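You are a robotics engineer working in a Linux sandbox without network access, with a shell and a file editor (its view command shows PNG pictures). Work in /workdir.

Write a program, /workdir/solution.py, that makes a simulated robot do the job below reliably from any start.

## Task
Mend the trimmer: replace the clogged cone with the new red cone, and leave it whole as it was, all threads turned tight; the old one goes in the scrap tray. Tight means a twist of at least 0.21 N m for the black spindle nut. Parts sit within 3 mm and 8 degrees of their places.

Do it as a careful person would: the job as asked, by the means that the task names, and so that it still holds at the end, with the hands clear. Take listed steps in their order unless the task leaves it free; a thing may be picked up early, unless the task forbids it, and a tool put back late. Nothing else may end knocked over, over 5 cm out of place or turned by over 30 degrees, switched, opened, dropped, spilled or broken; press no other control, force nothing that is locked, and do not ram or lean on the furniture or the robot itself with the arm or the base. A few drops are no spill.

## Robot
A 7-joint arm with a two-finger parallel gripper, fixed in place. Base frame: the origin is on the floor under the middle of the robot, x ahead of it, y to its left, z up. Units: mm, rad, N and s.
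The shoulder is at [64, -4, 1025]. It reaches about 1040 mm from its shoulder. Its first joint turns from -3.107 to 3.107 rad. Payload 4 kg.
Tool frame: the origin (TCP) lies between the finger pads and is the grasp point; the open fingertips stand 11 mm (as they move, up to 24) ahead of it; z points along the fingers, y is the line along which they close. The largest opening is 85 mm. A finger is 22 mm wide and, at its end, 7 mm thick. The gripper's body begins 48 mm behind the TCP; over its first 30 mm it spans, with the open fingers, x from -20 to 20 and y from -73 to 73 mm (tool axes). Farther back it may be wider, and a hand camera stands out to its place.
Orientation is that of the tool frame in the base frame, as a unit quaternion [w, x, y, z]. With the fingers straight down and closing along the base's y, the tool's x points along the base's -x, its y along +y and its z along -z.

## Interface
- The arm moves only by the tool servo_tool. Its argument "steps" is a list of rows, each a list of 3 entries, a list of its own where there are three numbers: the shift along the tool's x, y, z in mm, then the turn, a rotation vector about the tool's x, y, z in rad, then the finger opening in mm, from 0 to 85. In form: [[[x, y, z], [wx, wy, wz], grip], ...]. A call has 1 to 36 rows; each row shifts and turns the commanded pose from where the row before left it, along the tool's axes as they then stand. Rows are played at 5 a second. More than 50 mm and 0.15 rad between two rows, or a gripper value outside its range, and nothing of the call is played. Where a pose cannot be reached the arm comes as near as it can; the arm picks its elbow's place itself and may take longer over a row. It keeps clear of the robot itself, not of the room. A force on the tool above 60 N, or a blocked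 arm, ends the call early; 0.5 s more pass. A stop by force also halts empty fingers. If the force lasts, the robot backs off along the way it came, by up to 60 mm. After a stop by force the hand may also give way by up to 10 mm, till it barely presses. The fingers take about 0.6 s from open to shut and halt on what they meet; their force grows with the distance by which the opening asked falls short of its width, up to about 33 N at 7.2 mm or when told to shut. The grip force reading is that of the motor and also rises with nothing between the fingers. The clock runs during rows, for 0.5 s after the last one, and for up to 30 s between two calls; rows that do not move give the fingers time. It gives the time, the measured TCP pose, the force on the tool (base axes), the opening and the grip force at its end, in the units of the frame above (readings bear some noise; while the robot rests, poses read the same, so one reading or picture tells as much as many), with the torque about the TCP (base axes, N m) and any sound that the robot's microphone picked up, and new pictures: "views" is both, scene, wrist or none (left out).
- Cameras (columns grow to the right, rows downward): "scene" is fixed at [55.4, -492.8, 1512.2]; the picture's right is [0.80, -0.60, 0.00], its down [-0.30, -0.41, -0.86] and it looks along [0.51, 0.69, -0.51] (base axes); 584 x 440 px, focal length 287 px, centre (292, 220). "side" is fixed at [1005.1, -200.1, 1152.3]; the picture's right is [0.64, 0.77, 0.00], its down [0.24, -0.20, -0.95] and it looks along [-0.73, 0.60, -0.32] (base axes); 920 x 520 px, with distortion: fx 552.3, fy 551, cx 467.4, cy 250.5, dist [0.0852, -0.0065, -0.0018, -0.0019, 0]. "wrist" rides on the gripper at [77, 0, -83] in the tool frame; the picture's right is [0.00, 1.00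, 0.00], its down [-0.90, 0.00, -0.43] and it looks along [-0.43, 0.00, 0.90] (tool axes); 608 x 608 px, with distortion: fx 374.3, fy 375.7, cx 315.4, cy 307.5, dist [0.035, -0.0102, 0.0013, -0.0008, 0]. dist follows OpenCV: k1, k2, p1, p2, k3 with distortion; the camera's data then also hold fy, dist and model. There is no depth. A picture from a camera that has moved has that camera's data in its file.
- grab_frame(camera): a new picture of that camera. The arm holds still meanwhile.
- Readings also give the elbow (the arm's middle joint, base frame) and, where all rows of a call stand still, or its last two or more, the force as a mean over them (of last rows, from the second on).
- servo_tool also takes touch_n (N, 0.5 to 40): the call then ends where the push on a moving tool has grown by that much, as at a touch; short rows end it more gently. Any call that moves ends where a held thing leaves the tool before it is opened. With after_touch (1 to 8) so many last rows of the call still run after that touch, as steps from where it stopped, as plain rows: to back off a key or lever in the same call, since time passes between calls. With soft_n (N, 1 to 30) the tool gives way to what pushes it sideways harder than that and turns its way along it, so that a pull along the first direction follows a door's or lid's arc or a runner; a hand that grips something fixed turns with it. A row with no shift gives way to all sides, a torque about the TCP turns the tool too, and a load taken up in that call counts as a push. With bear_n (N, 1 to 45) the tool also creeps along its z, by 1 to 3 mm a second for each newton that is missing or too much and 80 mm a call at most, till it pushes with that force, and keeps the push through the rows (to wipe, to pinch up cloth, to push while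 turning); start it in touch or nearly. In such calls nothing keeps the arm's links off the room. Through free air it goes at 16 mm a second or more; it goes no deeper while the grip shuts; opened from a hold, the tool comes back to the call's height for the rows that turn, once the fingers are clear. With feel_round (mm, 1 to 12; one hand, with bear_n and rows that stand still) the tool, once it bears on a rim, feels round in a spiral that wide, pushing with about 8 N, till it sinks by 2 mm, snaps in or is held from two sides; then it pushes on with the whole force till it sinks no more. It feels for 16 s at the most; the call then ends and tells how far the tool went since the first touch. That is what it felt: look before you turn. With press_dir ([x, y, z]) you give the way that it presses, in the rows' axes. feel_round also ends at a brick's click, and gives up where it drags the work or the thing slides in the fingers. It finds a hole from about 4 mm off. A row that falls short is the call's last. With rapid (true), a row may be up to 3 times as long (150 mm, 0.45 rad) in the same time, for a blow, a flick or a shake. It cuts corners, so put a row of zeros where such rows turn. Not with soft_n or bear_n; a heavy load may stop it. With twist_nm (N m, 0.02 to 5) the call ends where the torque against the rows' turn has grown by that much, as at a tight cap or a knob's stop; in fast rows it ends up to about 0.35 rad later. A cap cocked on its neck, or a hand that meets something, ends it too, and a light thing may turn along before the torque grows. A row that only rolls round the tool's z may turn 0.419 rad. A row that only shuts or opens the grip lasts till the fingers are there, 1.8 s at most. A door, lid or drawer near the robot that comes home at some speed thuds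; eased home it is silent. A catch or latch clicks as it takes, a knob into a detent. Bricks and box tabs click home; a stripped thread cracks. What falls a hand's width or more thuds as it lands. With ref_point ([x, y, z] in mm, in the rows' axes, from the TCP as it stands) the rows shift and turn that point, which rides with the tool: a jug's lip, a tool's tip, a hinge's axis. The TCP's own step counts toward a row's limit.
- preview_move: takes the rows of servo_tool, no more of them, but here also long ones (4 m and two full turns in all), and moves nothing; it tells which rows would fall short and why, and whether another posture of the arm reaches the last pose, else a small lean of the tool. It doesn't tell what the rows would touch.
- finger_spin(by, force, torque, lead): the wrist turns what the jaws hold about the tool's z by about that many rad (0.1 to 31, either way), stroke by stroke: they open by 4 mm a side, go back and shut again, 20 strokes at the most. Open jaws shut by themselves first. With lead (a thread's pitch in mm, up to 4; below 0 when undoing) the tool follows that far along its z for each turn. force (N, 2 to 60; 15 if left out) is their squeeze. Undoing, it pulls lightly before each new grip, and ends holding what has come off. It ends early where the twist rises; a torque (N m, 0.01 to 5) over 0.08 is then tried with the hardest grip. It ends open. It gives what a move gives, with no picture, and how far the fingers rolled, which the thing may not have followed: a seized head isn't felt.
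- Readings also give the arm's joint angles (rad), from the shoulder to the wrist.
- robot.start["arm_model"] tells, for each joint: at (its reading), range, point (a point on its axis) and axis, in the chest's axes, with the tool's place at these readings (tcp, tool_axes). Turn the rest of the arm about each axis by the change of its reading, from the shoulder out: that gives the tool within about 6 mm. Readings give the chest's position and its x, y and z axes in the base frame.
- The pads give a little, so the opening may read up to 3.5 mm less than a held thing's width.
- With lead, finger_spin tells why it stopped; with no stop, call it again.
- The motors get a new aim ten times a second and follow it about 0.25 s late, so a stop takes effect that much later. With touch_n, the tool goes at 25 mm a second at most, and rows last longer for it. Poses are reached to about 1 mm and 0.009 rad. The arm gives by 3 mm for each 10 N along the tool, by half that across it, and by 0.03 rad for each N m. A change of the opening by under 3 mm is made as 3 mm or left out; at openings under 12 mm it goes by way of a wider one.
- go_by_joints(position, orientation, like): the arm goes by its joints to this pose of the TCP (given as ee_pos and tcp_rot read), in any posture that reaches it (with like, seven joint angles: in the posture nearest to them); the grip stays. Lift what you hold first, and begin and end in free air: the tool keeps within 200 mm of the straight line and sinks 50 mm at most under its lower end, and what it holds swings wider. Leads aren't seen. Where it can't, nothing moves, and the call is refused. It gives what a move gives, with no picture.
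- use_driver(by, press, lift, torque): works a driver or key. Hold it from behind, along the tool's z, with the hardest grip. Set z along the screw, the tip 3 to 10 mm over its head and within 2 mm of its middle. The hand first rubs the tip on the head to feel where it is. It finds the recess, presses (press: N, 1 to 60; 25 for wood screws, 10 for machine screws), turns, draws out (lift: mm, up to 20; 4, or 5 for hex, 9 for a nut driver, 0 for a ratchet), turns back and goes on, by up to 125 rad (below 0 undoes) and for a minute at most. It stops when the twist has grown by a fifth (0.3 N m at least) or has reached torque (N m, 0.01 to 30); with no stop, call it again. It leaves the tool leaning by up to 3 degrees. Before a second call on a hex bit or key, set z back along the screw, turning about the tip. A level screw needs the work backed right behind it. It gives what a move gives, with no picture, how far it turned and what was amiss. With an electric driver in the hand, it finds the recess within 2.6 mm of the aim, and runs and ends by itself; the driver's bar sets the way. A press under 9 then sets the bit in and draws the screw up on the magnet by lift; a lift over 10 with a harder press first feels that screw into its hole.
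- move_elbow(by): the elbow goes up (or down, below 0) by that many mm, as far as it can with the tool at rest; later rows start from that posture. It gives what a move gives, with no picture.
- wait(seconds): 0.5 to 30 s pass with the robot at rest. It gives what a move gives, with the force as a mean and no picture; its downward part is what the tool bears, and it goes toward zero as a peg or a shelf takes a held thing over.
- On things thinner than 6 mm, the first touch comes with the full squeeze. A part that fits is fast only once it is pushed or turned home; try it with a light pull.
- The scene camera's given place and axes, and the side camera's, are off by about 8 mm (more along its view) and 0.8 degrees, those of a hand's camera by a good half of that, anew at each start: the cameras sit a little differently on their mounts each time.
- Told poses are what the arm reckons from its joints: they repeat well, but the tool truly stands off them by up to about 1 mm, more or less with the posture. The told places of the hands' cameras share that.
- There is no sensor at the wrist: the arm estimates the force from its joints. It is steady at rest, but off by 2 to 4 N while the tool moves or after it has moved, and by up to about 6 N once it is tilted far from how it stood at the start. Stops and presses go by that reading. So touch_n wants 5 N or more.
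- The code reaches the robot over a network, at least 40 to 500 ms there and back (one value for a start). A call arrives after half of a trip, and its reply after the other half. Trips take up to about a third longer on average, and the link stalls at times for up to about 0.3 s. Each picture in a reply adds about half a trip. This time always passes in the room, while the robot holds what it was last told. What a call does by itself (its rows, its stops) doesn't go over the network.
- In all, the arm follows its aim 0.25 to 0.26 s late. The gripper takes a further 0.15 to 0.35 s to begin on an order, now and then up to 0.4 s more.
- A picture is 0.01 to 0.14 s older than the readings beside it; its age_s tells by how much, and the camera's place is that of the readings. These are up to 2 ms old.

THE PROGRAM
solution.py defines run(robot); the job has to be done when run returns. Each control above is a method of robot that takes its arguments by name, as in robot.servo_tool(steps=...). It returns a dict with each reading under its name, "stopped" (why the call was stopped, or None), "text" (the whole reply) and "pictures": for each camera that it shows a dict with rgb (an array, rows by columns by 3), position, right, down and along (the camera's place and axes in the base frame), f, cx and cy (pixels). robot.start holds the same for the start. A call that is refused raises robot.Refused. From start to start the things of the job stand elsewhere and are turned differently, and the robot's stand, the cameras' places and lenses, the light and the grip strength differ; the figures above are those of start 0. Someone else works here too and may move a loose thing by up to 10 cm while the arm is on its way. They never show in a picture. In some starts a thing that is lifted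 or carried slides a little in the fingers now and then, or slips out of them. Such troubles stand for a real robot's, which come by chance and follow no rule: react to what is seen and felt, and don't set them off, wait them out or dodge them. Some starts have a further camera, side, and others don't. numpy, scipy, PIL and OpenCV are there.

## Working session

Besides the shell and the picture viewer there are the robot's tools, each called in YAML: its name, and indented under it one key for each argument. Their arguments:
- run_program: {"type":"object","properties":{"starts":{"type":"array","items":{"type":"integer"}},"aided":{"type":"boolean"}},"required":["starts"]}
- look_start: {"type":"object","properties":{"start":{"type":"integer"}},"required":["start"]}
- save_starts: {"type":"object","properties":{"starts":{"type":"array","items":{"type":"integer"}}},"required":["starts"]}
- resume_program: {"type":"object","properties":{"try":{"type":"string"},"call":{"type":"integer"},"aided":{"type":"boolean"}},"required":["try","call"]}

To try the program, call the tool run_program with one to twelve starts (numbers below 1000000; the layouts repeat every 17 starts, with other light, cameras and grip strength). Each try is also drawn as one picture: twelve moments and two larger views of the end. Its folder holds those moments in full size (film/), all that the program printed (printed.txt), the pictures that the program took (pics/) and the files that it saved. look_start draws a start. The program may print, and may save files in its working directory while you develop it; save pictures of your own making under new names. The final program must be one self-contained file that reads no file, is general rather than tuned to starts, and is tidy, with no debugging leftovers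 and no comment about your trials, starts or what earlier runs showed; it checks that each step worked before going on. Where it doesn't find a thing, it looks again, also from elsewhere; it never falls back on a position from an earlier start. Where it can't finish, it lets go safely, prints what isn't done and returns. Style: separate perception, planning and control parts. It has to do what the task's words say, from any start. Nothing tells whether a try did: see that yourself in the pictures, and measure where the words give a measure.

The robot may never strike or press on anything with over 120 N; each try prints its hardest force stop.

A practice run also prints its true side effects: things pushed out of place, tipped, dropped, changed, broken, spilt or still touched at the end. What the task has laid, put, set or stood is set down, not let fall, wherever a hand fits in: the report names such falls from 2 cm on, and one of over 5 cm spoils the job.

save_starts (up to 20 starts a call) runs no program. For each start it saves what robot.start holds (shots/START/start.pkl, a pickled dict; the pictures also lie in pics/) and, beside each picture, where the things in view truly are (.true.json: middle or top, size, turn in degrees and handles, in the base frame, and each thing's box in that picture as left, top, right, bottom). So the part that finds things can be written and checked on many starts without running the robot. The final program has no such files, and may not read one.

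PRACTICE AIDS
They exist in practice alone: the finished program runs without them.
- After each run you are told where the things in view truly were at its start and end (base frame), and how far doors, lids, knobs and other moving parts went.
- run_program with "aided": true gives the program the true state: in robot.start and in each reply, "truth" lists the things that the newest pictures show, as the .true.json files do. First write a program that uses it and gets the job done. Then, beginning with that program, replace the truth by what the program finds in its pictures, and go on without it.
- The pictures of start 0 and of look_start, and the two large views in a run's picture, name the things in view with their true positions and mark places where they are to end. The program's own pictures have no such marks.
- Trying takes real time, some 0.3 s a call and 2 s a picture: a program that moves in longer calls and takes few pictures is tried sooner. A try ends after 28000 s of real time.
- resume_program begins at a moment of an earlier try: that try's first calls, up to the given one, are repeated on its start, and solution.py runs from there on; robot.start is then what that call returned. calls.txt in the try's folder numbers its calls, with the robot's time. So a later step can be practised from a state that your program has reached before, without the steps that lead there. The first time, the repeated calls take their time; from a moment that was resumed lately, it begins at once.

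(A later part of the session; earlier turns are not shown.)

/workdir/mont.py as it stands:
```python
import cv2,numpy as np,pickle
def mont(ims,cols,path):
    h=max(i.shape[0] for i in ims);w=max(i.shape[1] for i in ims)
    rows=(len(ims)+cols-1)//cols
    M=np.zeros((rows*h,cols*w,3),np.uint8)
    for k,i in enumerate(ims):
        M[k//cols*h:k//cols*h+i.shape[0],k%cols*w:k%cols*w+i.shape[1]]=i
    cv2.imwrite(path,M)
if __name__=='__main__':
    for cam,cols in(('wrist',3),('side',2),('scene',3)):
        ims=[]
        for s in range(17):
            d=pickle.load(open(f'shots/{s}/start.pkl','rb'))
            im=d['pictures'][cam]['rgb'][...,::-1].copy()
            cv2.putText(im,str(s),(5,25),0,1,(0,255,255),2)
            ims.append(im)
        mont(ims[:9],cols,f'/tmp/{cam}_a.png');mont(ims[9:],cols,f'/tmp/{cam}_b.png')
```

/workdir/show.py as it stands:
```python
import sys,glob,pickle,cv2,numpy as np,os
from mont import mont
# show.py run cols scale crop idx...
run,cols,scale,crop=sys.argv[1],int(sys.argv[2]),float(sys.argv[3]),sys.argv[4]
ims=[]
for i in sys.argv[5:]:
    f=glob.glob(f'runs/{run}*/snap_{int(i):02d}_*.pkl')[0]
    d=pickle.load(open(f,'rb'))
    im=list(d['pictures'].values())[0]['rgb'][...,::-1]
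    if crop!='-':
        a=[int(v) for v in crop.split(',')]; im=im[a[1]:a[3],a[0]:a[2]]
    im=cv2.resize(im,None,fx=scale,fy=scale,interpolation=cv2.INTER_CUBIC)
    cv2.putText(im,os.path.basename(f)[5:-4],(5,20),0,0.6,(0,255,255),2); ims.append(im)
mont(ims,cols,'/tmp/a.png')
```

run_program:
  starts: [0,2,6,7,10,11]
  aided: true

```text
start 0: the program ran to its end; ended at 576 s after 146 calls; force stops 0; side effects: none; picture: runs/009_start0/film.png
truly, at the start (base frame, mm): red cone middle [409.0, 604.0, 758.0], turned -16.0 degrees; steel flange middle [505.0, 364.0, 864.0], turned -45.0 degrees; black spindle nut middle [505.0, 364.0, 877.0], turned -45.0 degrees; clogged cone middle [505.0, 364.0, 842.0], turned -45.0 degrees; scrap tray top [629.0, 219.0, 744.0], turned -45.0 degrees
truly, at the end (base frame, mm): red cone middle [506.0, 364.0, 842.0], turned 1.0 degrees; steel flange middle [505.0, 364.0, 864.0], turned -44.0 degrees; black spindle nut middle [505.0, 364.0, 877.0], turned -49.0 degrees; clogged cone middle [629.0, 219.0, 762.0], turned 137.0 degrees; scrap tray top [629.0, 219.0, 744.0], turned -45.0 degrees; arch trimmer middle [505.0, 364.0, 811.0], turned -45.0 degrees; cast brush middle [629.0, 446.0, 748.0], turned -37.0 degrees; scrap tray middle [629.0, 219.0, 752.0], turned -45.0 degrees; dial middle [509.0, 594.0, 788.0], turned to 0.0 degrees (shut 0.0, open 355.0); kitchen timer middle [509.0, 594.0, 757.0], turned -45.0 degrees; bath time dial middle [748.0, 614.0, 775.0], turned to 0.0 degrees (shut 0.0, open 270.0); bath go key middle [783.0, 588.0, 775.0], slid to -0.0 (shut 0.0, open 2.0); kitchen scale tare button middle [834.0, 233.0, 759.0], slid to -0.0 (shut 0.0, open 2.0); kitchen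 scale middle [855.0, 333.0, 749.0], turned -45.0 degrees; curing time dial middle [539.0, 751.0, 825.0], turned to 0.0 degrees (shut 0.0, open 270.0); top blue cabinet drawer middle [456.0, 400.0, 526.0], slid to 0.0 (shut 0.0, open 315.0)
truly, parts that move: dial turns from 0 (shut) to 355 (open) degrees: 0 at the start, 0 to 0 on the way, 0 at the end; curing time dial turns from 0 (shut) to 270 (open) degrees: 0 at the start, 0 to 0 on the way, 0 at the end; start key slides from 0 (shut) to 2 (open) mm: -0 at the start, -0 to -0 on the way, -0 at the end; curing box door turns from 0 (shut) to 115 (open) degrees: 0 at the start, 0 to 0 on the way, 0 at the end; bath time dial turns from 0 (shut) to 270 (open) degrees: 0 at the start, 0 to 0 on the way, 0 at the end; bath go key slides from 0 (shut) to 2 (open) mm: -0 at the start, -0 to -0 on the way, -0 at the end; kitchen scale tare button slides from 0 (shut) to 2 (open) mm: -0 at the start, -0 to -0 on the way, -0 at the end; top blue cabinet drawer slides from 0 (shut) to 315 (open) mm: 0 at the start, 0 to 0 on the way, 0 at the end
117 elb 1273.2 
go       t376.6 [398.2, 470.6, 765.7] F[-0.1, 1.1, -0.3] w48.5/0.0 q7 1.107 elb 1260.0 
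   LOOK 49 pre spindle [398.0, 471.0, 748.0] t0; steel [505.0, 364.0, 864.0] t0; clogged [629.0, 219.0, 762.0] t0; red [506.0, 364.0, 842.0] t0; tray [629.0, 219.0, 752.0]
jaw      t378.4 [398.1, 470.7, 766.3] F[2.6, 0.1, 0.8] w28.7/32.7 q7 1.112 elb 1260.9 
   LOOK 50 grip spindle [398.0, 471.0, 748.0] t0; steel [505.0, 364.0, 864.0] t0; clogged [629.0, 219.0, 762.0] t0; red [506.0, 364.0, 842.0] t0; tray [629.0, 219.0, 752.0]
go       t380.9 [398.8, 470.5, 920.2] F[2.4, 1.4, -0.1] w28.7/32.3 q7 1.18 elb 1321.1 
   LOOK 51 held spindle [399.0, 470.0, 902.0] t0; steel [505.0, 364.0, 864.0] t0; clogged [629.0, 219.0, 762.0] t0; red [506.0, 364.0, 842.0] t0; tray [629.0, 219.0, 752.0]
go       t383.7 [505.0, 364.0, 921.2] F[0.6, 0.5, -2.7] w28.7/32.6 q7 1.342 elb 1325.9 
go       t384.6 [504.8, 364.0, 914.6] F[1.1, 0.4, 0.4] w28.7/32.6 q7 1.339 elb 1324.1 
   LOOK 52 held spindle [505.0, 364.0, 897.0] t0; steel [505.0, 364.0, 864.0] t0; clogged [629.0, 219.0, 762.0] t0; red [506.0, 364.0, 842.0] t0; tray [629.0, 219.0, 752.0]
touch    t387.7 [505.2, 364.2, 902.7] F[2.3, 1.0, 1.7] w28.7/32.5 q7 1.33 elb 1320.8 stopped in row 9: the force on the tool changed by as much as was asked; the commanded pose now lies on the ro
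   LOOK 53 in spindle [505.0, 364.0, 884.0] t0; steel [505.0, 364.0, 864.0] t0; clogged [629.0, 219.0, 762.0] t0; red [506.0, 364.0, 842.0] t0; tray [629.0, 219.0, 752.0]
spin     t438.3 [505.3, 364.4, 901.7] F[-0.1, -0.1, 0.1] w43.9/0.1 q7 -1.471 elb 1331.0 fingers rolled: 12.601 | strokes: 5
spin     t498.7 [505.1, 362.9, 900.3] F[0.4, 1.4, -0.5] w43.9/0.0 q7 -1.517 elb 1334.9 fingers rolled: 12.601 | strokes: 6
spin     t560.8 [505.7, 362.6, 898.9] F[2.0, 0.4, 0.3] w43.9/0.0 q7 -1.543 elb 1337.0 fingers rolled: 12.601 | strokes: 6
spin     t573.4 [505.8, 362.6, 899.0] F[0.4, 0.4, -1.8] w43.9/0.1 q7 -1.63 elb 1335.0 fingers rolled: 0.017 | strokes: 2 | stopped: the twist at the wrist rose to the torque asked for
   LOOK 54 tight spindle [505.0, 364.0, 877.0] t0; steel [505.0, 364.0, 864.0] t0; clogged [629.0, 219.0, 762.0] t0; red [506.0, 364.0, 842.0] t0; tray [629.0, 219.0, 752.0]
go       t575.5 [505.6, 363.1, 939.2] F[0.9, 0.6, -0.5] w43.9/0.0 q7 -1.662 elb 1340.9 
   LOOK 55 stack spindle [505.0, 364.0, 877.0] t0; steel [505.0, 364.0, 864.0] t0; clogged [629.0, 219.0, 762.0] t0; red [506.0, 364.0, 842.0] t0; tray [629.0, 219.0, 752.0]

start 2: the program ran to its end; ended at 557 s after 147 calls; force stops 0; side effects: none; picture: runs/009_start2/film.png
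truly, at the start (base frame, mm): red cone middle [452.0, 488.0, 758.0], turned 12.0 degrees; steel flange middle [505.0, 364.0, 864.0], turned -45.0 degrees; black spindle nut middle [505.0, 364.0, 877.0], turned -45.0 degrees; clogged cone middle [505.0, 364.0, 842.0], turned -45.0 degrees; scrap tray top [629.0, 219.0, 744.0], turned -45.0 degrees
truly, at the end (base frame, mm): red cone middle [506.0, 364.0, 842.0], turned 25.0 degrees; steel flange middle [505.0, 364.0, 864.0], turned -45.0 degrees; black spindle nut middle [505.0, 364.0, 877.0], turned -46.0 degrees; clogged cone middle [629.0, 219.0, 762.0], turned 138.0 degrees; scrap tray top [629.0, 219.0, 744.0], turned -45.0 degrees; arch trimmer middle [505.0, 364.0, 811.0], turned -45.0 degrees; cast brush middle [629.0, 446.0, 748.0], turned -37.0 degrees; scrap tray middle [629.0, 219.0, 752.0], turned -45.0 degrees; dial middle [509.0, 594.0, 788.0], turned to 0.0 degrees (shut 0.0, open 355.0); kitchen timer middle [509.0, 594.0, 757.0], turned -45.0 degrees; bath time dial middle [748.0, 614.0, 775.0], turned to 0.0 degrees (shut 0.0, open 270.0); kitchen scale tare button middle [834.0, 233.0, 759.0], slid to -0.0 (shut 0.0, open 2.0); kitchen scale middle [855.0, 333.0, 749.0], turned -45.0 degrees; curing time dial middle [539.0, 751.0, 825.0], turned to 0.0 degrees (shut 0.0, open 270.0); bath lid middle [785.0, 672.0, 880.0], turned -45.0 degrees; start key middle [536.0, 764.0, 784.0], slid to -0.0 (shut 0.0, open 2.0)
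truly, parts that move: dial turns from 0 (shut) to 355 (open) degrees: 0 at the start, 0 to 0 on the way, 0 at the end; curing time dial turns from 0 (shut) to 270 (open) degrees: 0 at the start, 0 to 0 on the way, 0 at the end; start key slides from 0 (shut) to 2 (open) mm: -0 at the start, -0 to -0 on the way, -0 at the end; curing box door turns from 0 (shut) to 115 (open) degrees: 0 at the start, 0 to 0 on the way, 0 at the end; bath time dial turns from 0 (shut) to 270 (open) degrees: 0 at the start, 0 to 0 on the way, 0 at the end; kitchen scale tare button slides from 0 (shut) to 2 (open) mm: -0 at the start, -0 to -0 on the way, -0 at the end; bath go key slides from 0 (shut) to 2 (open) mm: -0 at the start, -0 to -0 on the way, -0 at the end
    t360.1 [356.3, 427.8, 790.9] F[1.6, 1.4, 1.8] w48.5/0.0 q7 1.367 elb 1301.1 
go       t361.3 [356.3, 427.9, 765.9] F[0.3, -0.6, 1.7] w48.5/0.1 q7 1.34 elb 1288.9 
   LOOK 49 pre spindle [356.0, 428.0, 748.0] t0; clogged [629.0, 219.0, 762.0] t0; red [506.0, 365.0, 842.0] t0; tray [629.0, 219.0, 752.0]
jaw      t363.3 [356.4, 427.9, 766.3] F[0.3, -0.4, 1.8] w28.7/39.7 q7 1.34 elb 1289.9 
   LOOK 50 grip spindle [356.0, 428.0, 748.0] t0; clogged [629.0, 219.0, 762.0] t0; red [506.0, 365.0, 842.0] t0; tray [629.0, 219.0, 752.0]
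go       t365.0 [356.1, 427.5, 922.3] F[1.5, -0.2, 1.7] w28.7/39.7 q7 1.45 elb 1351.9 
   LOOK 51 held spindle [356.0, 428.0, 904.0] t0; steel [505.0, 364.0, 864.0] t0; clogged [629.0, 219.0, 762.0] t0; red [506.0, 365.0, 842.0] t0; tray [629.0, 219.0, 752.0]
go       t366.9 [504.6, 363.4, 921.4] F[1.1, 1.3, 2.3] w28.7/39.2 q7 1.335 elb 1327.1 
go       t367.7 [504.3, 364.7, 914.1] F[-1.1, 1.2, 0.9] w28.7/40.2 q7 1.339 elb 1322.9 
   LOOK 52 held spindle [504.0, 365.0, 896.0] t1; steel [505.0, 364.0, 864.0] t0; clogged [629.0, 219.0, 762.0] t0; red [506.0, 365.0, 842.0] t0; tray [629.0, 219.0, 752.0]
touch    t369.9 [505.6, 364.0, 902.8] F[1.4, -0.6, 3.9] w28.7/39.8 q7 1.333 elb 1321.1 stopped in row 7: the force on the tool changed by as much as was asked; the commanded pose now lies on the ro
   LOOK 53 in spindle [505.0, 364.0, 884.0] t0; steel [505.0, 364.0, 864.0] t0; clogged [629.0, 219.0, 762.0] t0; red [506.0, 364.0, 842.0] t0; tray [629.0, 219.0, 752.0]
spin     t420.2 [505.5, 364.4, 901.7] F[0.7, -0.9, 2.0] w43.9/0.1 q7 -1.485 elb 1329.1 fingers rolled: 12.601 | strokes: 5
spin     t480.9 [506.1, 364.3, 901.1] F[0.4, 0.3, 1.0] w43.9/0.1 q7 -1.515 elb 1326.9 fingers rolled: 12.601 | strokes: 6
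spin     t543.2 [505.4, 364.2, 900.0] F[0.4, -0.3, 0.6] w43.9/0.1 q7 -1.546 elb 1324.1 fingers rolled: 12.601 | strokes: 6
spin     t555.6 [505.6, 365.0, 900.1] F[0.2, 0.7, 0.8] w43.9/0.0 q7 -1.613 elb 1326.2 fingers rolled: 0.017 | strokes: 2 | stopped: the twist at the wrist rose to the torque asked for
   LOOK 54 tight spindle [505.0, 364.0, 877.0] t0; steel [505.0, 364.0, 864.0] t0; clogged [629.0, 219.0, 762.0] t0; red [506.0, 364.0, 842.0] t0; tray [629.0, 219.0, 752.0]
go       t556.6 [505.0, 363.8, 939.9] F[2.1, -1.5, 2.4] w43.9/0.1 q7 -1.618 elb 1339.9 
   LOOK 55 stack spindle [505.0, 364.0, 877.0] t0; steel [505.0, 364.0, 864.0] t0; clogged [629.0, 219.0, 762.0] t0; red [506.0, 364.0, 842.0] t0; tray [629.0, 219.0, 752.0]

start 6: the program ran to its end; ended at 574 s after 146 calls; force stops 0; side effects: none; picture: runs/009_start6/film.png
truly, at the start (base frame, mm): red cone middle [599.0, 115.0, 758.0], turned 85.0 degrees; steel flange middle [565.0, 0.0, 864.0], turned -90.0 degrees; black spindle nut middle [565.0, 0.0, 877.0], turned -90.0 degrees; clogged cone middle [565.0, 0.0, 842.0], turned -90.0 degrees; scrap tray top [550.0, -190.0, 744.0], turned -90.0 degrees
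truly, at the end (base frame, mm): red cone middle [565.0, 0.0, 842.0], turned 102.0 degrees; steel flange middle [565.0, 0.0, 864.0], turned -90.0 degrees; black spindle nut middle [565.0, 0.0, 877.0], turned -105.0 degrees; clogged cone middle [550.0, -190.0, 762.0], turned 86.0 degrees; scrap tray top [550.0, -190.0, 744.0], turned -90.0 degrees; arch trimmer middle [565.0, 0.0, 811.0], turned -90.0 degrees; cast brush middle [710.0, -30.0, 748.0], turned -82.0 degrees; scrap tray middle [550.0, -190.0, 752.0], turned -90.0 degrees; dial middle [730.0, 160.0, 788.0], turned to 0.0 degrees (shut 0.0, open 355.0); kitchen timer middle [730.0, 160.0, 757.0], turned -90.0 degrees; bath time dial middle [913.0, 5.0, 775.0], turned to 0.0 degrees (shut 0.0, open 270.0); kitchen scale middle [790.0, -270.0, 749.0], turned -90.0 degrees; curing time dial middle [862.0, 250.0, 825.0], turned to 0.0 degrees (shut 0.0, open 270.0); bath lid middle [980.0, 20.0, 880.0], turned -90.0 degrees; ultrasonic bath middle [980.0, 20.0, 805.0], turned -90.0 degrees
truly, parts that move: dial turns from 0 (shut) to 355 (open) degrees: 0 at the start, 0 to 0 on the way, 0 at the end; curing time dial turns from 0 (shut) to 270 (open) degrees: 0 at the start, 0 to 0 on the way, 0 at the end; start key slides from 0 (shut) to 2 (open) mm: -0 at the start, -0 to -0 on the way, -0 at the end; curing box door turns from 0 (shut) to 115 (open) degrees: 0 at the start, 0 to 0 on the way, 0 at the end; bath time dial turns from 0 (shut) to 270 (open) degrees: 0 at the start, 0 to 0 on the way, 0 at the end; bath go key slides from 0 (shut) to 2 (open) mm: -0 at the start, -0 to -0 on the way, -0 at the end; kitchen scale tare button slides from 0 (shut) to 2 (open) mm: -0 at the start, -0 to -0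 on the way, -0 at the end
190.0, 762.0] t0; red [565.0, 0.0, 842.0] t0; tray [550.0, -190.0, 752.0]
go       t377.9 [505.4, 149.9, 790.8] F[1.7, -2.9, 0.0] w48.3/0.1 q7 1.248 elb 1332.2 
go       t379.2 [504.7, 149.9, 766.9] F[0.0, -1.2, 2.2] w48.3/0.0 q7 1.227 elb 1320.0 
   LOOK 49 pre spindle [505.0, 150.0, 748.0] t0; steel [565.0, 0.0, 864.0] t0; clogged [550.0, -190.0, 762.0] t0; red [565.0, 0.0, 842.0] t0; tray [550.0, -190.0, 752.0]
jaw      t381.1 [504.4, 149.8, 766.4] F[1.0, -1.0, 2.0] w30.0/41.7 q7 1.227 elb 1318.9 
   LOOK 50 grip spindle [504.0, 150.0, 748.0] t0; steel [565.0, 0.0, 864.0] t0; clogged [550.0, -190.0, 762.0] t0; red [565.0, 0.0, 842.0] t0; tray [550.0, -190.0, 752.0]
go       t382.8 [504.5, 150.2, 921.8] F[1.7, -1.0, -2.0] w30.0/41.4 q7 1.349 elb 1383.1 
   LOOK 51 held spindle [504.0, 150.0, 904.0] t0; steel [565.0, 0.0, 864.0] t0; clogged [550.0, -190.0, 762.0] t0; red [565.0, 0.0, 842.0] t0; tray [550.0, -190.0, 752.0]
go       t384.7 [564.9, -0.2, 921.7] F[0.5, -1.5, -1.2] w30.0/41.9 q7 1.356 elb 1371.0 
go       t385.6 [564.3, 0.3, 914.8] F[2.5, -1.1, -0.6] w30.0/42.2 q7 1.351 elb 1369.1 
   LOOK 52 held spindle [564.0, 0.0, 897.0] t0; steel [565.0, 0.0, 864.0] t0; clogged [550.0, -190.0, 762.0] t0; red [565.0, 0.0, 842.0] t0; tray [550.0, -190.0, 752.0]
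touch    t388.4 [565.3, -0.1, 902.9] F[2.6, -1.1, 2.1] w30.0/41.7 q7 1.353 elb 1365.0 stopped in row 9: the force on the tool changed by as much as was asked; the commanded pose now lies on the ro
   LOOK 53 in spindle [565.0, 0.0, 884.0] t0; steel [565.0, 0.0, 864.0] t0; clogged [550.0, -190.0, 762.0] t0; red [565.0, 0.0, 842.0] t0; tray [550.0, -190.0, 752.0]
spin     t438.8 [565.2, -0.5, 900.7] F[2.5, -0.6, 0.4] w44.8/0.1 q7 -1.375 elb 1368.0 fingers rolled: 12.601 | strokes: 5
spin     t500.2 [565.4, 0.1, 898.8] F[1.3, 0.0, 1.3] w44.8/0.0 q7 -1.401 elb 1368.0 fingers rolled: 12.601 | strokes: 6
spin     t572.0 [565.2, -0.5, 897.9] F[2.2, -1.6, -0.6] w45.1/0.1 q7 -0.894 elb 1370.0 fingers rolled: 12.27 | strokes: 7 | stopped: the twist at the wrist rose to the torque asked for
   LOOK 54 tight spindle [565.0, 0.0, 877.0] t0; steel [565.0, 0.0, 864.0] t0; clogged [550.0, -190.0, 762.0] t0; red [565.0, 0.0, 842.0] t0; tray [550.0, -190.0, 752.0]
go       t573.2 [564.8, -0.7, 939.8] F[0.2, -0.6, -1.0] w45.1/0.2 q7 -0.923 elb 1379.9 
   LOOK 55 stack spindle [565.0, 0.0, 877.0] t0; steel [565.0, 0.0, 864.0] t0; clogged [550.0, -190.0, 762.0] t0; red [565.0, 0.0, 842.0] t0; tray [550.0, -190.0, 752.0]

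start 7: the program ran to its end; ended at 609 s after 146 calls; force stops 0; side effects: none; picture: runs/009_start7/film.png
truly, at the start (base frame, mm): red cone middle [303.0, 335.0, 758.0], turned 160.0 degrees; steel flange middle [399.0, 400.0, 864.0], turned -45.0 degrees; black spindle nut middle [399.0, 400.0, 877.0], turned -45.0 degrees; clogged cone middle [399.0, 400.0, 842.0], turned -45.0 degrees; scrap tray top [523.0, 255.0, 744.0], turned -45.0 degrees; scrap tray middle [523.0, 255.0, 752.0], turned -45.0 degrees
truly, at the end (base frame, mm): red cone middle [399.0, 399.0, 842.0], turned 128.0 degrees; steel flange middle [399.0, 400.0, 864.0], turned -46.0 degrees; black spindle nut middle [399.0, 400.0, 877.0], turned 116.0 degrees; clogged cone middle [523.0, 255.0, 762.0], turned 126.0 degrees; scrap tray top [523.0, 255.0, 744.0], turned -45.0 degrees; arch trimmer middle [399.0, 400.0, 811.0], turned -45.0 degrees; cast brush middle [523.0, 481.0, 748.0], turned -37.0 degrees; scrap tray middle [523.0, 255.0, 752.0], turned -45.0 degrees; dial middle [403.0, 629.0, 788.0], turned to 0.0 degrees (shut 0.0, open 355.0); kitchen timer middle [403.0, 629.0, 757.0], turned -45.0 degrees; bath time dial middle [642.0, 649.0, 775.0], turned to 0.0 degrees (shut 0.0, open 270.0); bath go key middle [677.0, 624.0, 775.0], slid to -0.0 (shut 0.0, open 2.0); kitchen scale tare button middle [728.0, 268.0, 759.0], slid to -0.0 (shut 0.0, open 2.0); kitchen scale middle [749.0, 368.0, 749.0], turned -45.0 degrees; curing time dial middle [433.0, 787.0, 825.0], turned to 0.0 degrees (shut 0.0, open 270.0); top blue cabinet drawer middle [350.0, 435.0, 526.0], slid to 0.0 (shut 0.0, open 315.0)
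truly, parts that move: dial turns from 0 (shut) to 355 (open) degrees: 0 at the start, 0 to 0 on the way, 0 at the end; curing time dial turns from 0 (shut) to 270 (open) degrees: 0 at the start, 0 to 0 on the way, 0 at the end; start key slides from 0 (shut) to 2 (open) mm: -0 at the start, -0 to -0 on the way, -0 at the end; curing box door turns from 0 (shut) to 115 (open) degrees: 0 at the start, 0 to 0 on the way, 0 at the end; bath time dial turns from 0 (shut) to 270 (open) degrees: 0 at the start, 0 to 0 on the way, 0 at the end; bath go key slides from 0 (shut) to 2 (open) mm: -0 at the start, -0 to -0 on the way, -0 at the end; kitchen scale tare button slides from 0 (shut) to 2 (open) mm: -0 at the start, -0 to -0 on the way, -0 at the end; top blue cabinet drawer slides from 0 (shut) to 315 (open) mm: 0 at the start, 0 to 0 on the way, 0 at the end
9.0, 842.0] t0; tray [523.0, 255.0, 752.0]
go       t414.4 [292.8, 505.8, 790.8] F[0.1, 1.0, 0.0] w48.3/0.1 q7 0.89 elb 1286.9 
go       t415.8 [293.1, 505.4, 765.8] F[-0.7, 2.0, 0.9] w48.3/0.0 q7 0.878 elb 1274.0 
   LOOK 49 pre spindle [293.0, 506.0, 748.0] t0; steel [399.0, 400.0, 864.0] t0; clogged [523.0, 255.0, 762.0] t0; red [399.0, 399.0, 842.0] t0; tray [523.0, 255.0, 752.0]
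jaw      t417.4 [293.0, 505.5, 765.9] F[-0.6, 2.1, 0.4] w28.8/41.1 q7 0.878 elb 1273.1 
   LOOK 50 grip spindle [293.0, 506.0, 748.0] t0; steel [399.0, 400.0, 864.0] t0; clogged [523.0, 255.0, 762.0] t0; red [399.0, 399.0, 842.0] t0; tray [523.0, 255.0, 752.0]
go       t419.4 [293.1, 506.8, 921.7] F[-0.4, 0.6, 0.0] w28.8/40.9 q7 0.956 elb 1334.1 
   LOOK 51 held spindle [293.0, 507.0, 904.0] t0; steel [399.0, 400.0, 864.0] t0; clogged [523.0, 255.0, 762.0] t0; red [399.0, 399.0, 842.0] t0; tray [523.0, 255.0, 752.0]
go       t421.2 [399.0, 400.1, 921.3] F[-1.4, 0.6, -0.7] w28.8/41.1 q7 1.288 elb 1351.9 
go       t422.1 [399.3, 400.2, 914.4] F[-0.8, 0.6, 0.4] w28.8/40.3 q7 1.281 elb 1350.0 
   LOOK 52 held spindle [399.0, 400.0, 896.0] t0; steel [399.0, 400.0, 864.0] t0; clogged [523.0, 255.0, 762.0] t0; red [399.0, 399.0, 842.0] t0; tray [523.0, 255.0, 752.0]
touch    t424.9 [400.0, 399.5, 902.4] F[-0.6, 0.3, 1.4] w28.8/41.1 q7 1.271 elb 1347.0 stopped in row 8: the force on the tool changed by as much as was asked; the commanded pose now lies on the ro
   LOOK 53 in spindle [399.0, 400.0, 884.0] t0; steel [399.0, 400.0, 864.0] t0; clogged [523.0, 255.0, 762.0] t0; red [399.0, 399.0, 842.0] t0; tray [523.0, 255.0, 752.0]
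spin     t475.9 [399.3, 400.2, 900.8] F[-0.3, 0.5, -0.4] w44.0/0.1 q7 -1.473 elb 1358.9 fingers rolled: 12.601 | strokes: 5
spin     t536.6 [399.6, 400.2, 899.1] F[-0.4, 0.7, -0.6] w44.0/0.1 q7 -1.491 elb 1355.9 fingers rolled: 12.601 | strokes: 6
spin     t607.4 [399.8, 400.4, 898.3] F[-0.3, 1.1, -1.5] w44.0/0.0 q7 -0.665 elb 1356.9 fingers rolled: 12.008 | strokes: 7 | stopped: the twist at the wrist rose to the torque asked for
   LOOK 54 tight spindle [399.0, 400.0, 877.0] t0; steel [399.0, 400.0, 864.0] t0; clogged [523.0, 255.0, 762.0] t0; red [399.0, 399.0, 842.0] t0; tray [523.0, 255.0, 752.0]
go       t608.9 [398.6, 400.1, 940.0] F[-0.9, 1.7, -1.4] w44.0/0.1 q7 -0.663 elb 1373.8 
   LOOK 55 stack spindle [399.0, 400.0, 877.0] t0; steel [399.0, 400.0, 864.0] t0; clogged [523.0, 255.0, 762.0] t0; red [399.0, 399.0, 842.0] t0; tray [523.0, 255.0, 752.0]

start 10: the program ran to its end; ended at 551 s after 145 calls; force stops 0; side effects: none; picture: runs/009_start10/film.png
truly, at the start (base frame, mm): red cone middle [502.0, 435.0, 758.0], turned -179.0 degrees; black spindle nut middle [576.0, 364.0, 877.0], turned -45.0 degrees; clogged cone middle [576.0, 364.0, 842.0], turned -45.0 degrees; scrap tray top [700.0, 219.0, 744.0], turned -45.0 degrees
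truly, at the end (base frame, mm): red cone middle [576.0, 364.0, 842.0], turned 168.0 degrees; steel flange middle [576.0, 364.0, 864.0], turned -42.0 degrees; black spindle nut middle [576.0, 364.0, 877.0], turned -47.0 degrees; clogged cone middle [700.0, 219.0, 762.0], turned 141.0 degrees; scrap tray top [700.0, 219.0, 744.0], turned -45.0 degrees; arch trimmer middle [576.0, 364.0, 811.0], turned -45.0 degrees; cast brush middle [700.0, 446.0, 748.0], turned -37.0 degrees; scrap tray middle [700.0, 219.0, 752.0], turned -45.0 degrees; dial middle [580.0, 594.0, 788.0], turned to 0.0 degrees (shut 0.0, open 355.0); kitchen timer middle [580.0, 594.0, 757.0], turned -45.0 degrees; bath time dial middle [819.0, 614.0, 775.0], turned to 0.0 degrees (shut 0.0, open 270.0); bath go key middle [854.0, 588.0, 775.0], slid to -0.0 (shut 0.0, open 2.0); kitchen scale tare button middle [904.0, 233.0, 759.0], slid to -0.0 (shut 0.0, open 2.0); kitchen scale middle [926.0, 333.0, 749.0], turned -45.0 degrees; curing time dial middle [609.0, 751.0, 825.0], turned to 0.0 degrees (shut 0.0, open 270.0); top blue cabinet drawer middle [527.0, 400.0, 526.0], slid to 0.0 (shut 0.0, open 315.0)
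truly, parts that move: dial turns from 0 (shut) to 355 (open) degrees: 0 at the start, 0 to 0 on the way, 0 at the end; kitchen scale tare button slides from 0 (shut) to 2 (open) mm: -0 at the start, -0 to -0 on the way, -0 at the end; curing time dial turns from 0 (shut) to 270 (open) degrees: 0 at the start, 0 to 0 on the way, 0 at the end; start key slides from 0 (shut) to 2 (open) mm: -0 at the start, -0 to -0 on the way, -0 at the end; curing box door turns from 0 (shut) to 115 (open) degrees: 0 at the start, 0 to 0 on the way, 0 at the end; bath time dial turns from 0 (shut) to 270 (open) degrees: 0 at the start, 0 to 0 on the way, 0 at the end; bath go key slides from 0 (shut) to 2 (open) mm: -0 at the start, -0 to -0 on the way, -0 at the end; top blue cabinet drawer slides from 0 (shut) to 315 (open) mm: 0 at the start, 0 to 0 on the way, 0 at the end
.0, 748.0] t0; clogged [700.0, 219.0, 762.0] t0; red [576.0, 364.0, 842.0] t0; tray [700.0, 219.0, 752.0]
go       t357.9 [420.8, 519.1, 791.0] F[0.6, -0.9, 0.3] w48.4/0.0 q7 1.953 elb 1149.0 
go       t359.1 [421.0, 519.1, 766.3] F[-0.1, -0.9, 1.7] w48.4/0.1 q7 1.962 elb 1134.9 
   LOOK 49 pre spindle [421.0, 519.0, 748.0] t0; clogged [700.0, 219.0, 762.0] t0; red [576.0, 364.0, 842.0] t0; tray [700.0, 219.0, 752.0]
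jaw      t360.8 [420.9, 519.2, 766.7] F[-0.1, -0.6, 1.7] w28.8/35.7 q7 1.963 elb 1135.9 
   LOOK 50 grip spindle [421.0, 520.0, 748.0] t0; clogged [700.0, 219.0, 762.0] t0; red [576.0, 364.0, 842.0] t0; tray [700.0, 219.0, 752.0]
go       t363.1 [420.4, 518.5, 921.3] F[2.1, 0.4, 0.1] w28.8/34.7 q7 1.866 elb 1209.9 
   LOOK 51 held spindle [421.0, 519.0, 903.0] t0; steel [576.0, 364.0, 864.0] t0; clogged [700.0, 219.0, 762.0] t0; red [576.0, 364.0, 842.0] t0; tray [700.0, 219.0, 752.0]
go       t364.9 [575.8, 364.1, 920.9] F[0.9, -0.1, -0.3] w28.8/34.8 q7 2.054 elb 1209.9 
go       t366.5 [576.0, 363.5, 914.9] F[0.7, 0.6, 0.4] w28.8/35.2 q7 2.059 elb 1208.1 
   LOOK 52 held spindle [576.0, 364.0, 896.0] t0; steel [576.0, 364.0, 864.0] t0; clogged [700.0, 219.0, 762.0] t0; red [576.0, 364.0, 842.0] t0; tray [700.0, 219.0, 752.0]
touch    t368.9 [575.7, 364.0, 902.8] F[-0.6, -0.6, -0.8] w28.8/34.7 q7 2.068 elb 1203.0 stopped in row 8: the force on the tool changed by as much as was asked; the commanded pose now lies on the ro
   LOOK 53 in spindle [576.0, 364.0, 884.0] t0; steel [576.0, 364.0, 864.0] t0; clogged [700.0, 219.0, 762.0] t0; red [576.0, 364.0, 842.0] t0; tray [700.0, 219.0, 752.0]
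spin     t419.7 [575.1, 364.7, 900.6] F[0.0, -0.2, -0.6] w44.0/0.1 q7 -1.065 elb 1170.9 fingers rolled: 12.601 | strokes: 5
spin     t480.4 [575.8, 364.9, 898.8] F[0.8, -0.1, 0.0] w44.0/0.0 q7 -1.086 elb 1173.9 fingers rolled: 12.601 | strokes: 6
spin     t549.5 [574.5, 364.5, 897.0] F[0.9, -0.9, 0.5] w44.0/0.0 q7 -0.103 elb 1188.9 fingers rolled: 11.973 | strokes: 7 | stopped: the twist at the wrist rose to the torque asked for
   LOOK 54 tight spindle [576.0, 364.0, 877.0] t0; steel [576.0, 364.0, 864.0] t0; clogged [700.0, 219.0, 762.0] t0; red [576.0, 364.0, 842.0] t0; tray [700.0, 219.0, 752.0]
go       t551.3 [576.2, 364.5, 938.7] F[1.0, 0.0, -1.2] w44.0/0.0 q7 -0.159 elb 1204.1 
   LOOK 55 stack spindle [576.0, 364.0, 877.0] t0; steel [576.0, 364.0, 864.0] t0; clogged [700.0, 219.0, 762.0] t0; red [576.0, 364.0, 842.0] t0; tray [700.0, 219.0, 752.0]

start 11: the program ran to its end; ended at 564 s after 145 calls; force stops 0; side effects: none; picture: runs/009_start11/film.png
truly, at the start (base frame, mm): red cone middle [483.0, 516.0, 758.0], turned 61.0 degrees; steel flange middle [612.0, 329.0, 864.0], turned -45.0 degrees; black spindle nut middle [612.0, 329.0, 877.0], turned -45.0 degrees; clogged cone middle [612.0, 329.0, 842.0], turned -45.0 degrees; scrap tray top [735.0, 184.0, 744.0], turned -45.0 degrees; arch trimmer middle [612.0, 329.0, 811.0], turned -45.0 degrees
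truly, at the end (base frame, mm): red cone middle [612.0, 329.0, 842.0], turned 57.0 degrees; steel flange middle [611.0, 329.0, 864.0], turned -44.0 degrees; black spindle nut middle [612.0, 329.0, 877.0], turned -53.0 degrees; clogged cone middle [735.0, 184.0, 762.0], turned 145.0 degrees; scrap tray top [735.0, 184.0, 744.0], turned -45.0 degrees; arch trimmer middle [612.0, 329.0, 811.0], turned -45.0 degrees; cast brush middle [735.0, 410.0, 748.0], turned -37.0 degrees; scrap tray middle [735.0, 184.0, 752.0], turned -45.0 degrees; dial middle [615.0, 559.0, 788.0], turned to 0.0 degrees (shut 0.0, open 355.0); kitchen timer middle [615.0, 559.0, 757.0], turned -45.0 degrees; bath time dial middle [854.0, 578.0, 775.0], turned to 0.0 degrees (shut 0.0, open 270.0); bath go key middle [889.0, 553.0, 775.0], slid to -0.0 (shut 0.0, open 2.0); kitchen scale tare button middle [940.0, 197.0, 759.0], slid to -0.0 (shut 0.0, open 2.0); kitchen scale middle [962.0, 297.0, 749.0], turned -45.0 degrees; curing time dial middle [645.0, 716.0, 825.0], turned to 0.0 degrees (shut 0.0, open 270.0); top blue cabinet drawer middle [562.0, 364.0, 526.0], slid to 0.0 (shut 0.0, open 315.0)
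truly, parts that move: dial turns from 0 (shut) to 355 (open) degrees: 0 at the start, 0 to 0 on the way, 0 at the end; curing time dial turns from 0 (shut) to 270 (open) degrees: 0 at the start, 0 to 0 on the way, 0 at the end; start key slides from 0 (shut) to 2 (open) mm: -0 at the start, -0 to -0 on the way, -0 at the end; curing box door turns from 0 (shut) to 115 (open) degrees: 0 at the start, 0 to 0 on the way, 0 at the end; bath time dial turns from 0 (shut) to 270 (open) degrees: 0 at the start, 0 to 0 on the way, 0 at the end; bath go key slides from 0 (shut) to 2 (open) mm: -0 at the start, -0 to -0 on the way, -0 at the end; kitchen scale tare button slides from 0 (shut) to 2 (open) mm: -0 at the start, -0 to -0 on the way, -0 at the end; top blue cabinet drawer slides from 0 (shut) to 315 (open) mm: 0 at the start, 0 to 0 on the way, 0 at the end
.0, 329.0, 842.0] t0; tray [735.0, 184.0, 752.0]
go       t370.6 [463.0, 391.5, 790.7] F[0.3, -0.3, 0.4] w48.0/0.1 q7 1.7 elb 1288.0 
go       t371.9 [462.9, 391.9, 766.4] F[1.9, 0.6, 1.8] w48.0/0.1 q7 1.682 elb 1274.9 
   LOOK 49 pre spindle [463.0, 392.0, 748.0] t0; steel [611.0, 328.0, 864.0] t0; clogged [735.0, 184.0, 762.0] t0; red [612.0, 329.0, 842.0] t0; tray [735.0, 184.0, 752.0]
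jaw      t373.9 [463.0, 391.9, 766.9] F[2.0, 0.4, 1.7] w28.8/45.0 q7 1.682 elb 1276.0 
   LOOK 50 grip spindle [462.0, 391.0, 748.0] t0; steel [611.0, 328.0, 864.0] t0; clogged [735.0, 184.0, 762.0] t0; red [612.0, 329.0, 842.0] t0; tray [735.0, 184.0, 752.0]
go       t376.3 [462.7, 392.1, 921.4] F[0.0, 0.3, -0.8] w28.8/44.4 q7 1.758 elb 1337.0 
   LOOK 51 held spindle [462.0, 392.0, 902.0] t0; steel [611.0, 328.0, 864.0] t0; clogged [735.0, 184.0, 762.0] t0; red [612.0, 329.0, 842.0] t0; tray [735.0, 184.0, 752.0]
go       t378.9 [612.3, 330.0, 921.7] F[-0.2, 0.3, 0.2] w28.8/44.5 q7 1.471 elb 1277.0 
go       t379.7 [611.4, 329.7, 913.8] F[0.3, 0.7, 1.1] w28.8/45.4 q7 1.468 elb 1275.9 
   LOOK 52 held spindle [611.0, 330.0, 895.0] t0; steel [611.0, 328.0, 864.0] t0; clogged [735.0, 184.0, 762.0] t0; red [612.0, 329.0, 842.0] t0; tray [735.0, 184.0, 752.0]
touch    t382.4 [612.2, 329.0, 903.4] F[0.5, -0.1, 0.9] w28.8/44.7 q7 1.468 elb 1273.1 stopped in row 8: the force on the tool changed by as much as was asked; the commanded pose now lies on the ro
   LOOK 53 in spindle [612.0, 329.0, 884.0] t0; steel [611.0, 329.0, 864.0] t0; clogged [735.0, 184.0, 762.0] t0; red [612.0, 329.0, 842.0] t0; tray [735.0, 184.0, 752.0]
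spin     t432.6 [611.8, 329.0, 900.9] F[-0.9, 0.1, -0.2] w44.0/0.1 q7 -1.492 elb 1279.1 fingers rolled: 12.601 | strokes: 5
spin     t492.8 [611.7, 328.9, 898.6] F[-0.8, 0.8, 0.4] w44.0/0.0 q7 -1.532 elb 1283.0 fingers rolled: 12.601 | strokes: 5
spin     t562.0 [612.1, 328.5, 896.6] F[0.7, -0.5, -0.1] w44.0/0.0 q7 -0.649 elb 1283.0 fingers rolled: 11.938 | strokes: 6 | stopped: the twist at the wrist rose to the torque asked for
   LOOK 54 tight spindle [612.0, 329.0, 877.0] t0; steel [611.0, 329.0, 864.0] t0; clogged [735.0, 184.0, 762.0] t0; red [612.0, 329.0, 842.0] t0; tray [735.0, 184.0, 752.0]
go       t563.3 [612.0, 328.4, 939.8] F[0.4, 0.5, -1.6] w44.0/0.0 q7 -0.653 elb 1287.0 
   LOOK 55 stack spindle [612.0, 329.0, 877.0] t0; steel [611.0, 329.0, 864.0] t0; clogged [735.0, 184.0, 762.0] t0; red [612.0, 329.0, 842.0] t0; tray [735.0, 184.0, 752.0]
```

```bash
cd /workdir; for s in 0 2 6 7 10 11; do echo == $s; grep -E "^(spin|touch|feel)|MOVED|LOST" runs/009_start$s/printed.txt | sed 's/stopped in row.*//; s/ q7.*elb [0-9.]*//; s/fingers rolled/r/' | cut -c1-125 | awk '{$2="";print}' | head -13; done; grep LOOK runs/009_start0/printed.txt | awk '{printf "%s:%s ", $2,$3}'
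```

```text
== 0
touch  [504.4, 363.8, 909.0] F[-0.3, 1.1, 1.2] w0.0/26.3
spin  [506.0, 363.8, 898.9] F[-0.1, -0.3, -1.2] w44.9/0.0 r: -12.601 | strokes: 5
spin  [506.3, 363.7, 900.7] F[-0.4, -0.2, -0.4] w44.6/0.0 r: -12.601 | strokes: 6
spin  [505.9, 363.4, 907.7] F[1.2, 0.0, -1.8] w29.0/32.5 r: -12.601 | strokes: 6 | stopped: it has come off its thr
touch  [397.9, 470.6, 766.7] F[1.2, -0.7, -0.5] w29.0/32.3
touch  [349.8, 519.7, 765.1] F[0.8, 0.0, 0.4] w24.8/32.6
touch  [629.6, 218.3, 779.8] F[0.7, 1.1, 0.0] w24.8/32.3
touch  [505.2, 364.1, 860.2] F[0.0, 1.1, 1.4] w24.4/33.1
touch  [505.1, 363.3, 889.4] F[0.7, -0.5, 2.2] w24.8/33.1
feel  [505.2, 363.5, 885.0] F[0.7, 1.0, 2.0] w24.8/32.7 the tool went since the first touch: [0.2, 0.1, -4.6] |
touch  [505.2, 364.2, 902.7] F[2.3, 1.0, 1.7] w28.7/32.5
spin  [505.3, 364.4, 901.7] F[-0.1, -0.1, 0.1] w43.9/0.1 r: 12.601 | strokes: 5
spin  [505.1, 362.9, 900.3] F[0.4, 1.4, -0.5] w43.9/0.0 r: 12.601 | strokes: 6
== 2
touch  [504.6, 364.0, 909.1] F[0.0, -0.5, 3.0] w0.0/30.3
spin  [505.9, 364.1, 898.1] F[0.7, 0.9, 0.1] w44.6/0.2 r: -12.601 | strokes: 5
spin  [505.8, 364.4, 900.2] F[0.7, 0.8, -0.5] w44.6/0.1 r: -12.601 | strokes: 6
spin  [506.5, 364.6, 907.9] F[1.1, -1.3, -0.7] w28.7/39.5 r: -12.601 | strokes: 6 | stopped: it has come off its th
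touch  [356.3, 428.1, 766.7] F[-0.8, -0.1, 3.4] w28.7/39.7
touch  [349.6, 519.9, 764.7] F[-0.4, 0.6, 2.3] w24.8/39.8
touch  [629.3, 218.6, 779.8] F[0.5, 0.0, 1.6] w24.8/39.4
touch  [505.1, 364.7, 880.2] F[-0.9, 1.4, 0.6] w21.4/39.8
feel  [505.4, 364.7, 871.8] F[-0.1, 1.1, -0.2] w21.4/39.6 the tool went since the first touch: [0.3, 0.3, -0.2] |
touch  [504.4, 364.1, 889.0] F[-0.3, 1.6, 3.2] w24.8/40.6
feel  [504.5, 364.3, 884.3] F[2.0, 0.3, 2.7] w24.8/39.6 the tool went since the first touch: [-0.1, 0.2, -4.7] |
touch  [505.6, 364.0, 902.8] F[1.4, -0.6, 3.9] w28.7/39.8
spin  [505.5, 364.4, 901.7] F[0.7, -0.9, 2.0] w43.9/0.1 r: 12.601 | strokes: 5
== 6
touch  [565.2, 0.3, 908.7] F[1.0, -1.7, 2.9] w0.0/33.4
spin  [565.5, -0.2, 897.9] F[0.8, -0.5, -1.1] w44.8/0.1 r: -12.601 | strokes: 5
spin  [565.3, -0.1, 900.7] F[1.6, -0.6, 0.5] w44.8/0.1 r: -12.601 | strokes: 6
spin  [565.3, -0.2, 908.4] F[1.7, -0.9, -0.5] w30.0/41.4 r: -12.601 | strokes: 6 | stopped: it has come off its thr
touch  [505.1, 149.8, 767.9] F[1.2, -0.7, 2.0] w30.0/42.0
touch  [565.7, 220.2, 764.4] F[3.0, -1.8, 1.3] w24.8/41.7
touch  [549.7, -190.6, 780.9] F[0.9, -1.0, 1.9] w24.8/42.1
touch  [565.3, 0.6, 900.0] F[1.8, -1.7, 0.6] w24.3/41.7
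feel  [565.1, -0.2, 859.6] F[0.5, -0.9, 2.2] w24.3/41.7 the tool went since the first touch: [-0.2, -0.9, -40.3] |
touch  [566.0, 0.4, 888.7] F[1.1, -0.9, 2.1] w24.8/41.8
feel  [564.6, 1.3, 888.4] F[1.0, -2.5, 0.3] w24.8/41.9 the tool went since the first touch: [-1.4, 0.8, -0.1] |
touch  [565.3, -0.1, 902.9] F[2.6, -1.1, 2.1] w30.0/41.7
spin  [565.2, -0.5, 900.7] F[2.5, -0.6, 0.4] w44.8/0.1 r: 12.601 | strokes: 5
== 7
touch  [398.4, 399.3, 908.5] F[-0.5, 0.9, 2.5] w0.0/31.2
spin  [399.4, 400.2, 897.4] F[-0.2, 0.3, 0.9] w44.8/0.0 r: -12.601 | strokes: 6
spin  [399.6, 400.3, 900.2] F[-1.8, 0.6, -1.2] w44.5/0.0 r: -12.601 | strokes: 6
spin  [400.1, 399.8, 902.7] F[-0.9, 1.1, 0.1] w44.0/0.1 r: -12.601 | strokes: 6
spin  [399.3, 400.4, 909.4] F[0.0, 0.8, -1.4] w29.1/40.9 r: -4.887 | strokes: 3 | stopped: it has come off its thre
touch  [292.6, 506.5, 767.5] F[-0.8, 1.4, 2.7] w28.8/41.1
touch  [243.9, 555.4, 765.5] F[-0.5, 0.9, 1.7] w24.8/40.6
touch  [522.8, 254.9, 779.7] F[-0.3, 0.7, 0.5] w24.3/41.1
touch  [398.7, 399.8, 900.3] F[1.2, 1.5, 2.1] w24.0/40.7
feel  [399.4, 399.5, 860.1] F[0.6, 1.6, 2.6] w24.0/40.8 the tool went since the first touch: [0.6, -0.5, -40.2] |
touch  [398.8, 400.2, 884.8] F[-0.4, 1.0, 1.2] w24.8/40.7
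touch  [400.0, 399.5, 902.4] F[-0.6, 0.3, 1.4] w28.8/41.1
spin  [399.3, 400.2, 900.8] F[-0.3, 0.5, -0.4] w44.0/0.1 r: 12.601 | strokes: 5
== 10
touch  [575.8, 364.5, 908.9] F[0.3, -0.2, 1.0] w0.0/27.4
spin  [575.1, 365.0, 897.3] F[1.7, -1.0, -0.4] w44.0/0.0 r: -12.601 | strokes: 5
spin  [575.6, 364.9, 899.6] F[1.6, -1.0, 0.1] w44.0/0.1 r: -12.601 | strokes: 5
spin  [575.5, 365.1, 907.9] F[1.3, -0.7, -1.9] w29.2/34.1 r: -12.601 | strokes: 5 | stopped: it has come off its th
touch  [420.5, 519.3, 766.8] F[1.5, -1.5, 1.3] w28.8/34.7
touch  [371.0, 569.7, 764.8] F[1.0, -0.6, 1.1] w24.4/35.2
touch  [699.8, 219.2, 781.2] F[0.1, -1.4, 1.1] w24.0/34.4
touch  [576.4, 363.7, 860.3] F[0.6, -1.3, 0.8] w24.0/34.8
touch  [576.1, 363.9, 889.1] F[0.0, -0.2, 2.3] w24.4/35.0
feel  [574.9, 363.9, 883.6] F[1.2, -0.5, 0.0] w24.4/35.0 the tool went since the first touch: [-1.2, 0.1, -5.3] |
touch  [575.7, 364.0, 902.8] F[-0.6, -0.6, -0.8] w28.8/34.7
spin  [575.1, 364.7, 900.6] F[0.0, -0.2, -0.6] w44.0/0.1 r: 12.601 | strokes: 5
spin  [575.8, 364.9, 898.8] F[0.8, -0.1, 0.0] w44.0/0.0 r: 12.601 | strokes: 6
== 11
touch  [611.3, 329.2, 909.5] F[0.7, -0.1, 2.3] w0.0/36.5
spin  [612.2, 329.1, 897.7] F[0.9, 0.2, 0.7] w44.0/0.1 r: -12.601 | strokes: 6
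spin  [612.4, 328.8, 899.9] F[1.2, 0.5, 0.2] w44.0/0.2 r: -12.601 | strokes: 5
spin  [613.1, 329.0, 908.3] F[-0.2, -0.3, 0.2] w28.8/44.9 r: -12.601 | strokes: 5 | stopped: it has come off its th
touch  [463.5, 392.5, 765.8] F[1.5, 0.1, 1.1] w28.8/44.6
touch  [414.7, 442.3, 765.1] F[-0.2, 1.0, 0.6] w23.9/44.9
touch  [735.5, 184.3, 785.2] F[-0.2, 0.5, 1.4] w22.8/44.4
touch  [612.2, 329.5, 860.1] F[-1.1, 0.4, 4.6] w24.8/44.8
touch  [612.5, 328.9, 888.6] F[0.3, 1.1, 1.2] w23.9/44.6
feel  [611.5, 329.0, 884.0] F[1.3, 1.0, 2.0] w23.9/44.8 the tool went since the first touch: [-1.1, -0.1, -4.7] |
touch  [612.2, 329.0, 903.4] F[0.5, -0.1, 0.9] w28.8/44.7
spin  [611.8, 329.0, 900.9] F[-0.9, 0.1, -0.2] w44.0/0.1 r: 12.601 | strokes: 5
spin  [611.7, 328.9, 898.6] F[-0.8, 0.8, 0.4] w44.0/0.0 r: 12.601 | strokes: 5
0:over 1:over 2:cal 3:cal 4:cal 5:cal 6:nutpre 7:nutoff 8:held 9:held 10:low 11:set 12:stack 13:pre 14:grip 15:held 16:held 17:low 18:set 19:stack 20:pre 21:grip 22:held 23:held 24:find_scrap 25:low 26:set 27:stack 28:find_red 29:find_red 30:find_red 31:pre 32:grip 33:held 34:held 35:in 36:stack 37:find_steel 38:find_steel 39:find_steel 40:pre 41:grip 42:held 43:held 44:in 45:stack 46:find_spindle 47:find_spindle 48:find_spindle 49:pre 50:grip 51:held 52:held 53:in 54:tight 55:stack 
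```

```bash
cd /workdir; (echo "import builtins
_L=open('log.txt','w')
def print(*a,**k): builtins.print(*a,file=_L,flush=True,**k)"; cat dev/a1.py) > solution.py; python3 show.py 009_start2 4 1.5 200,200,440,520 31 32 33 34 35 36 38 39
```

```text
(no output)
```

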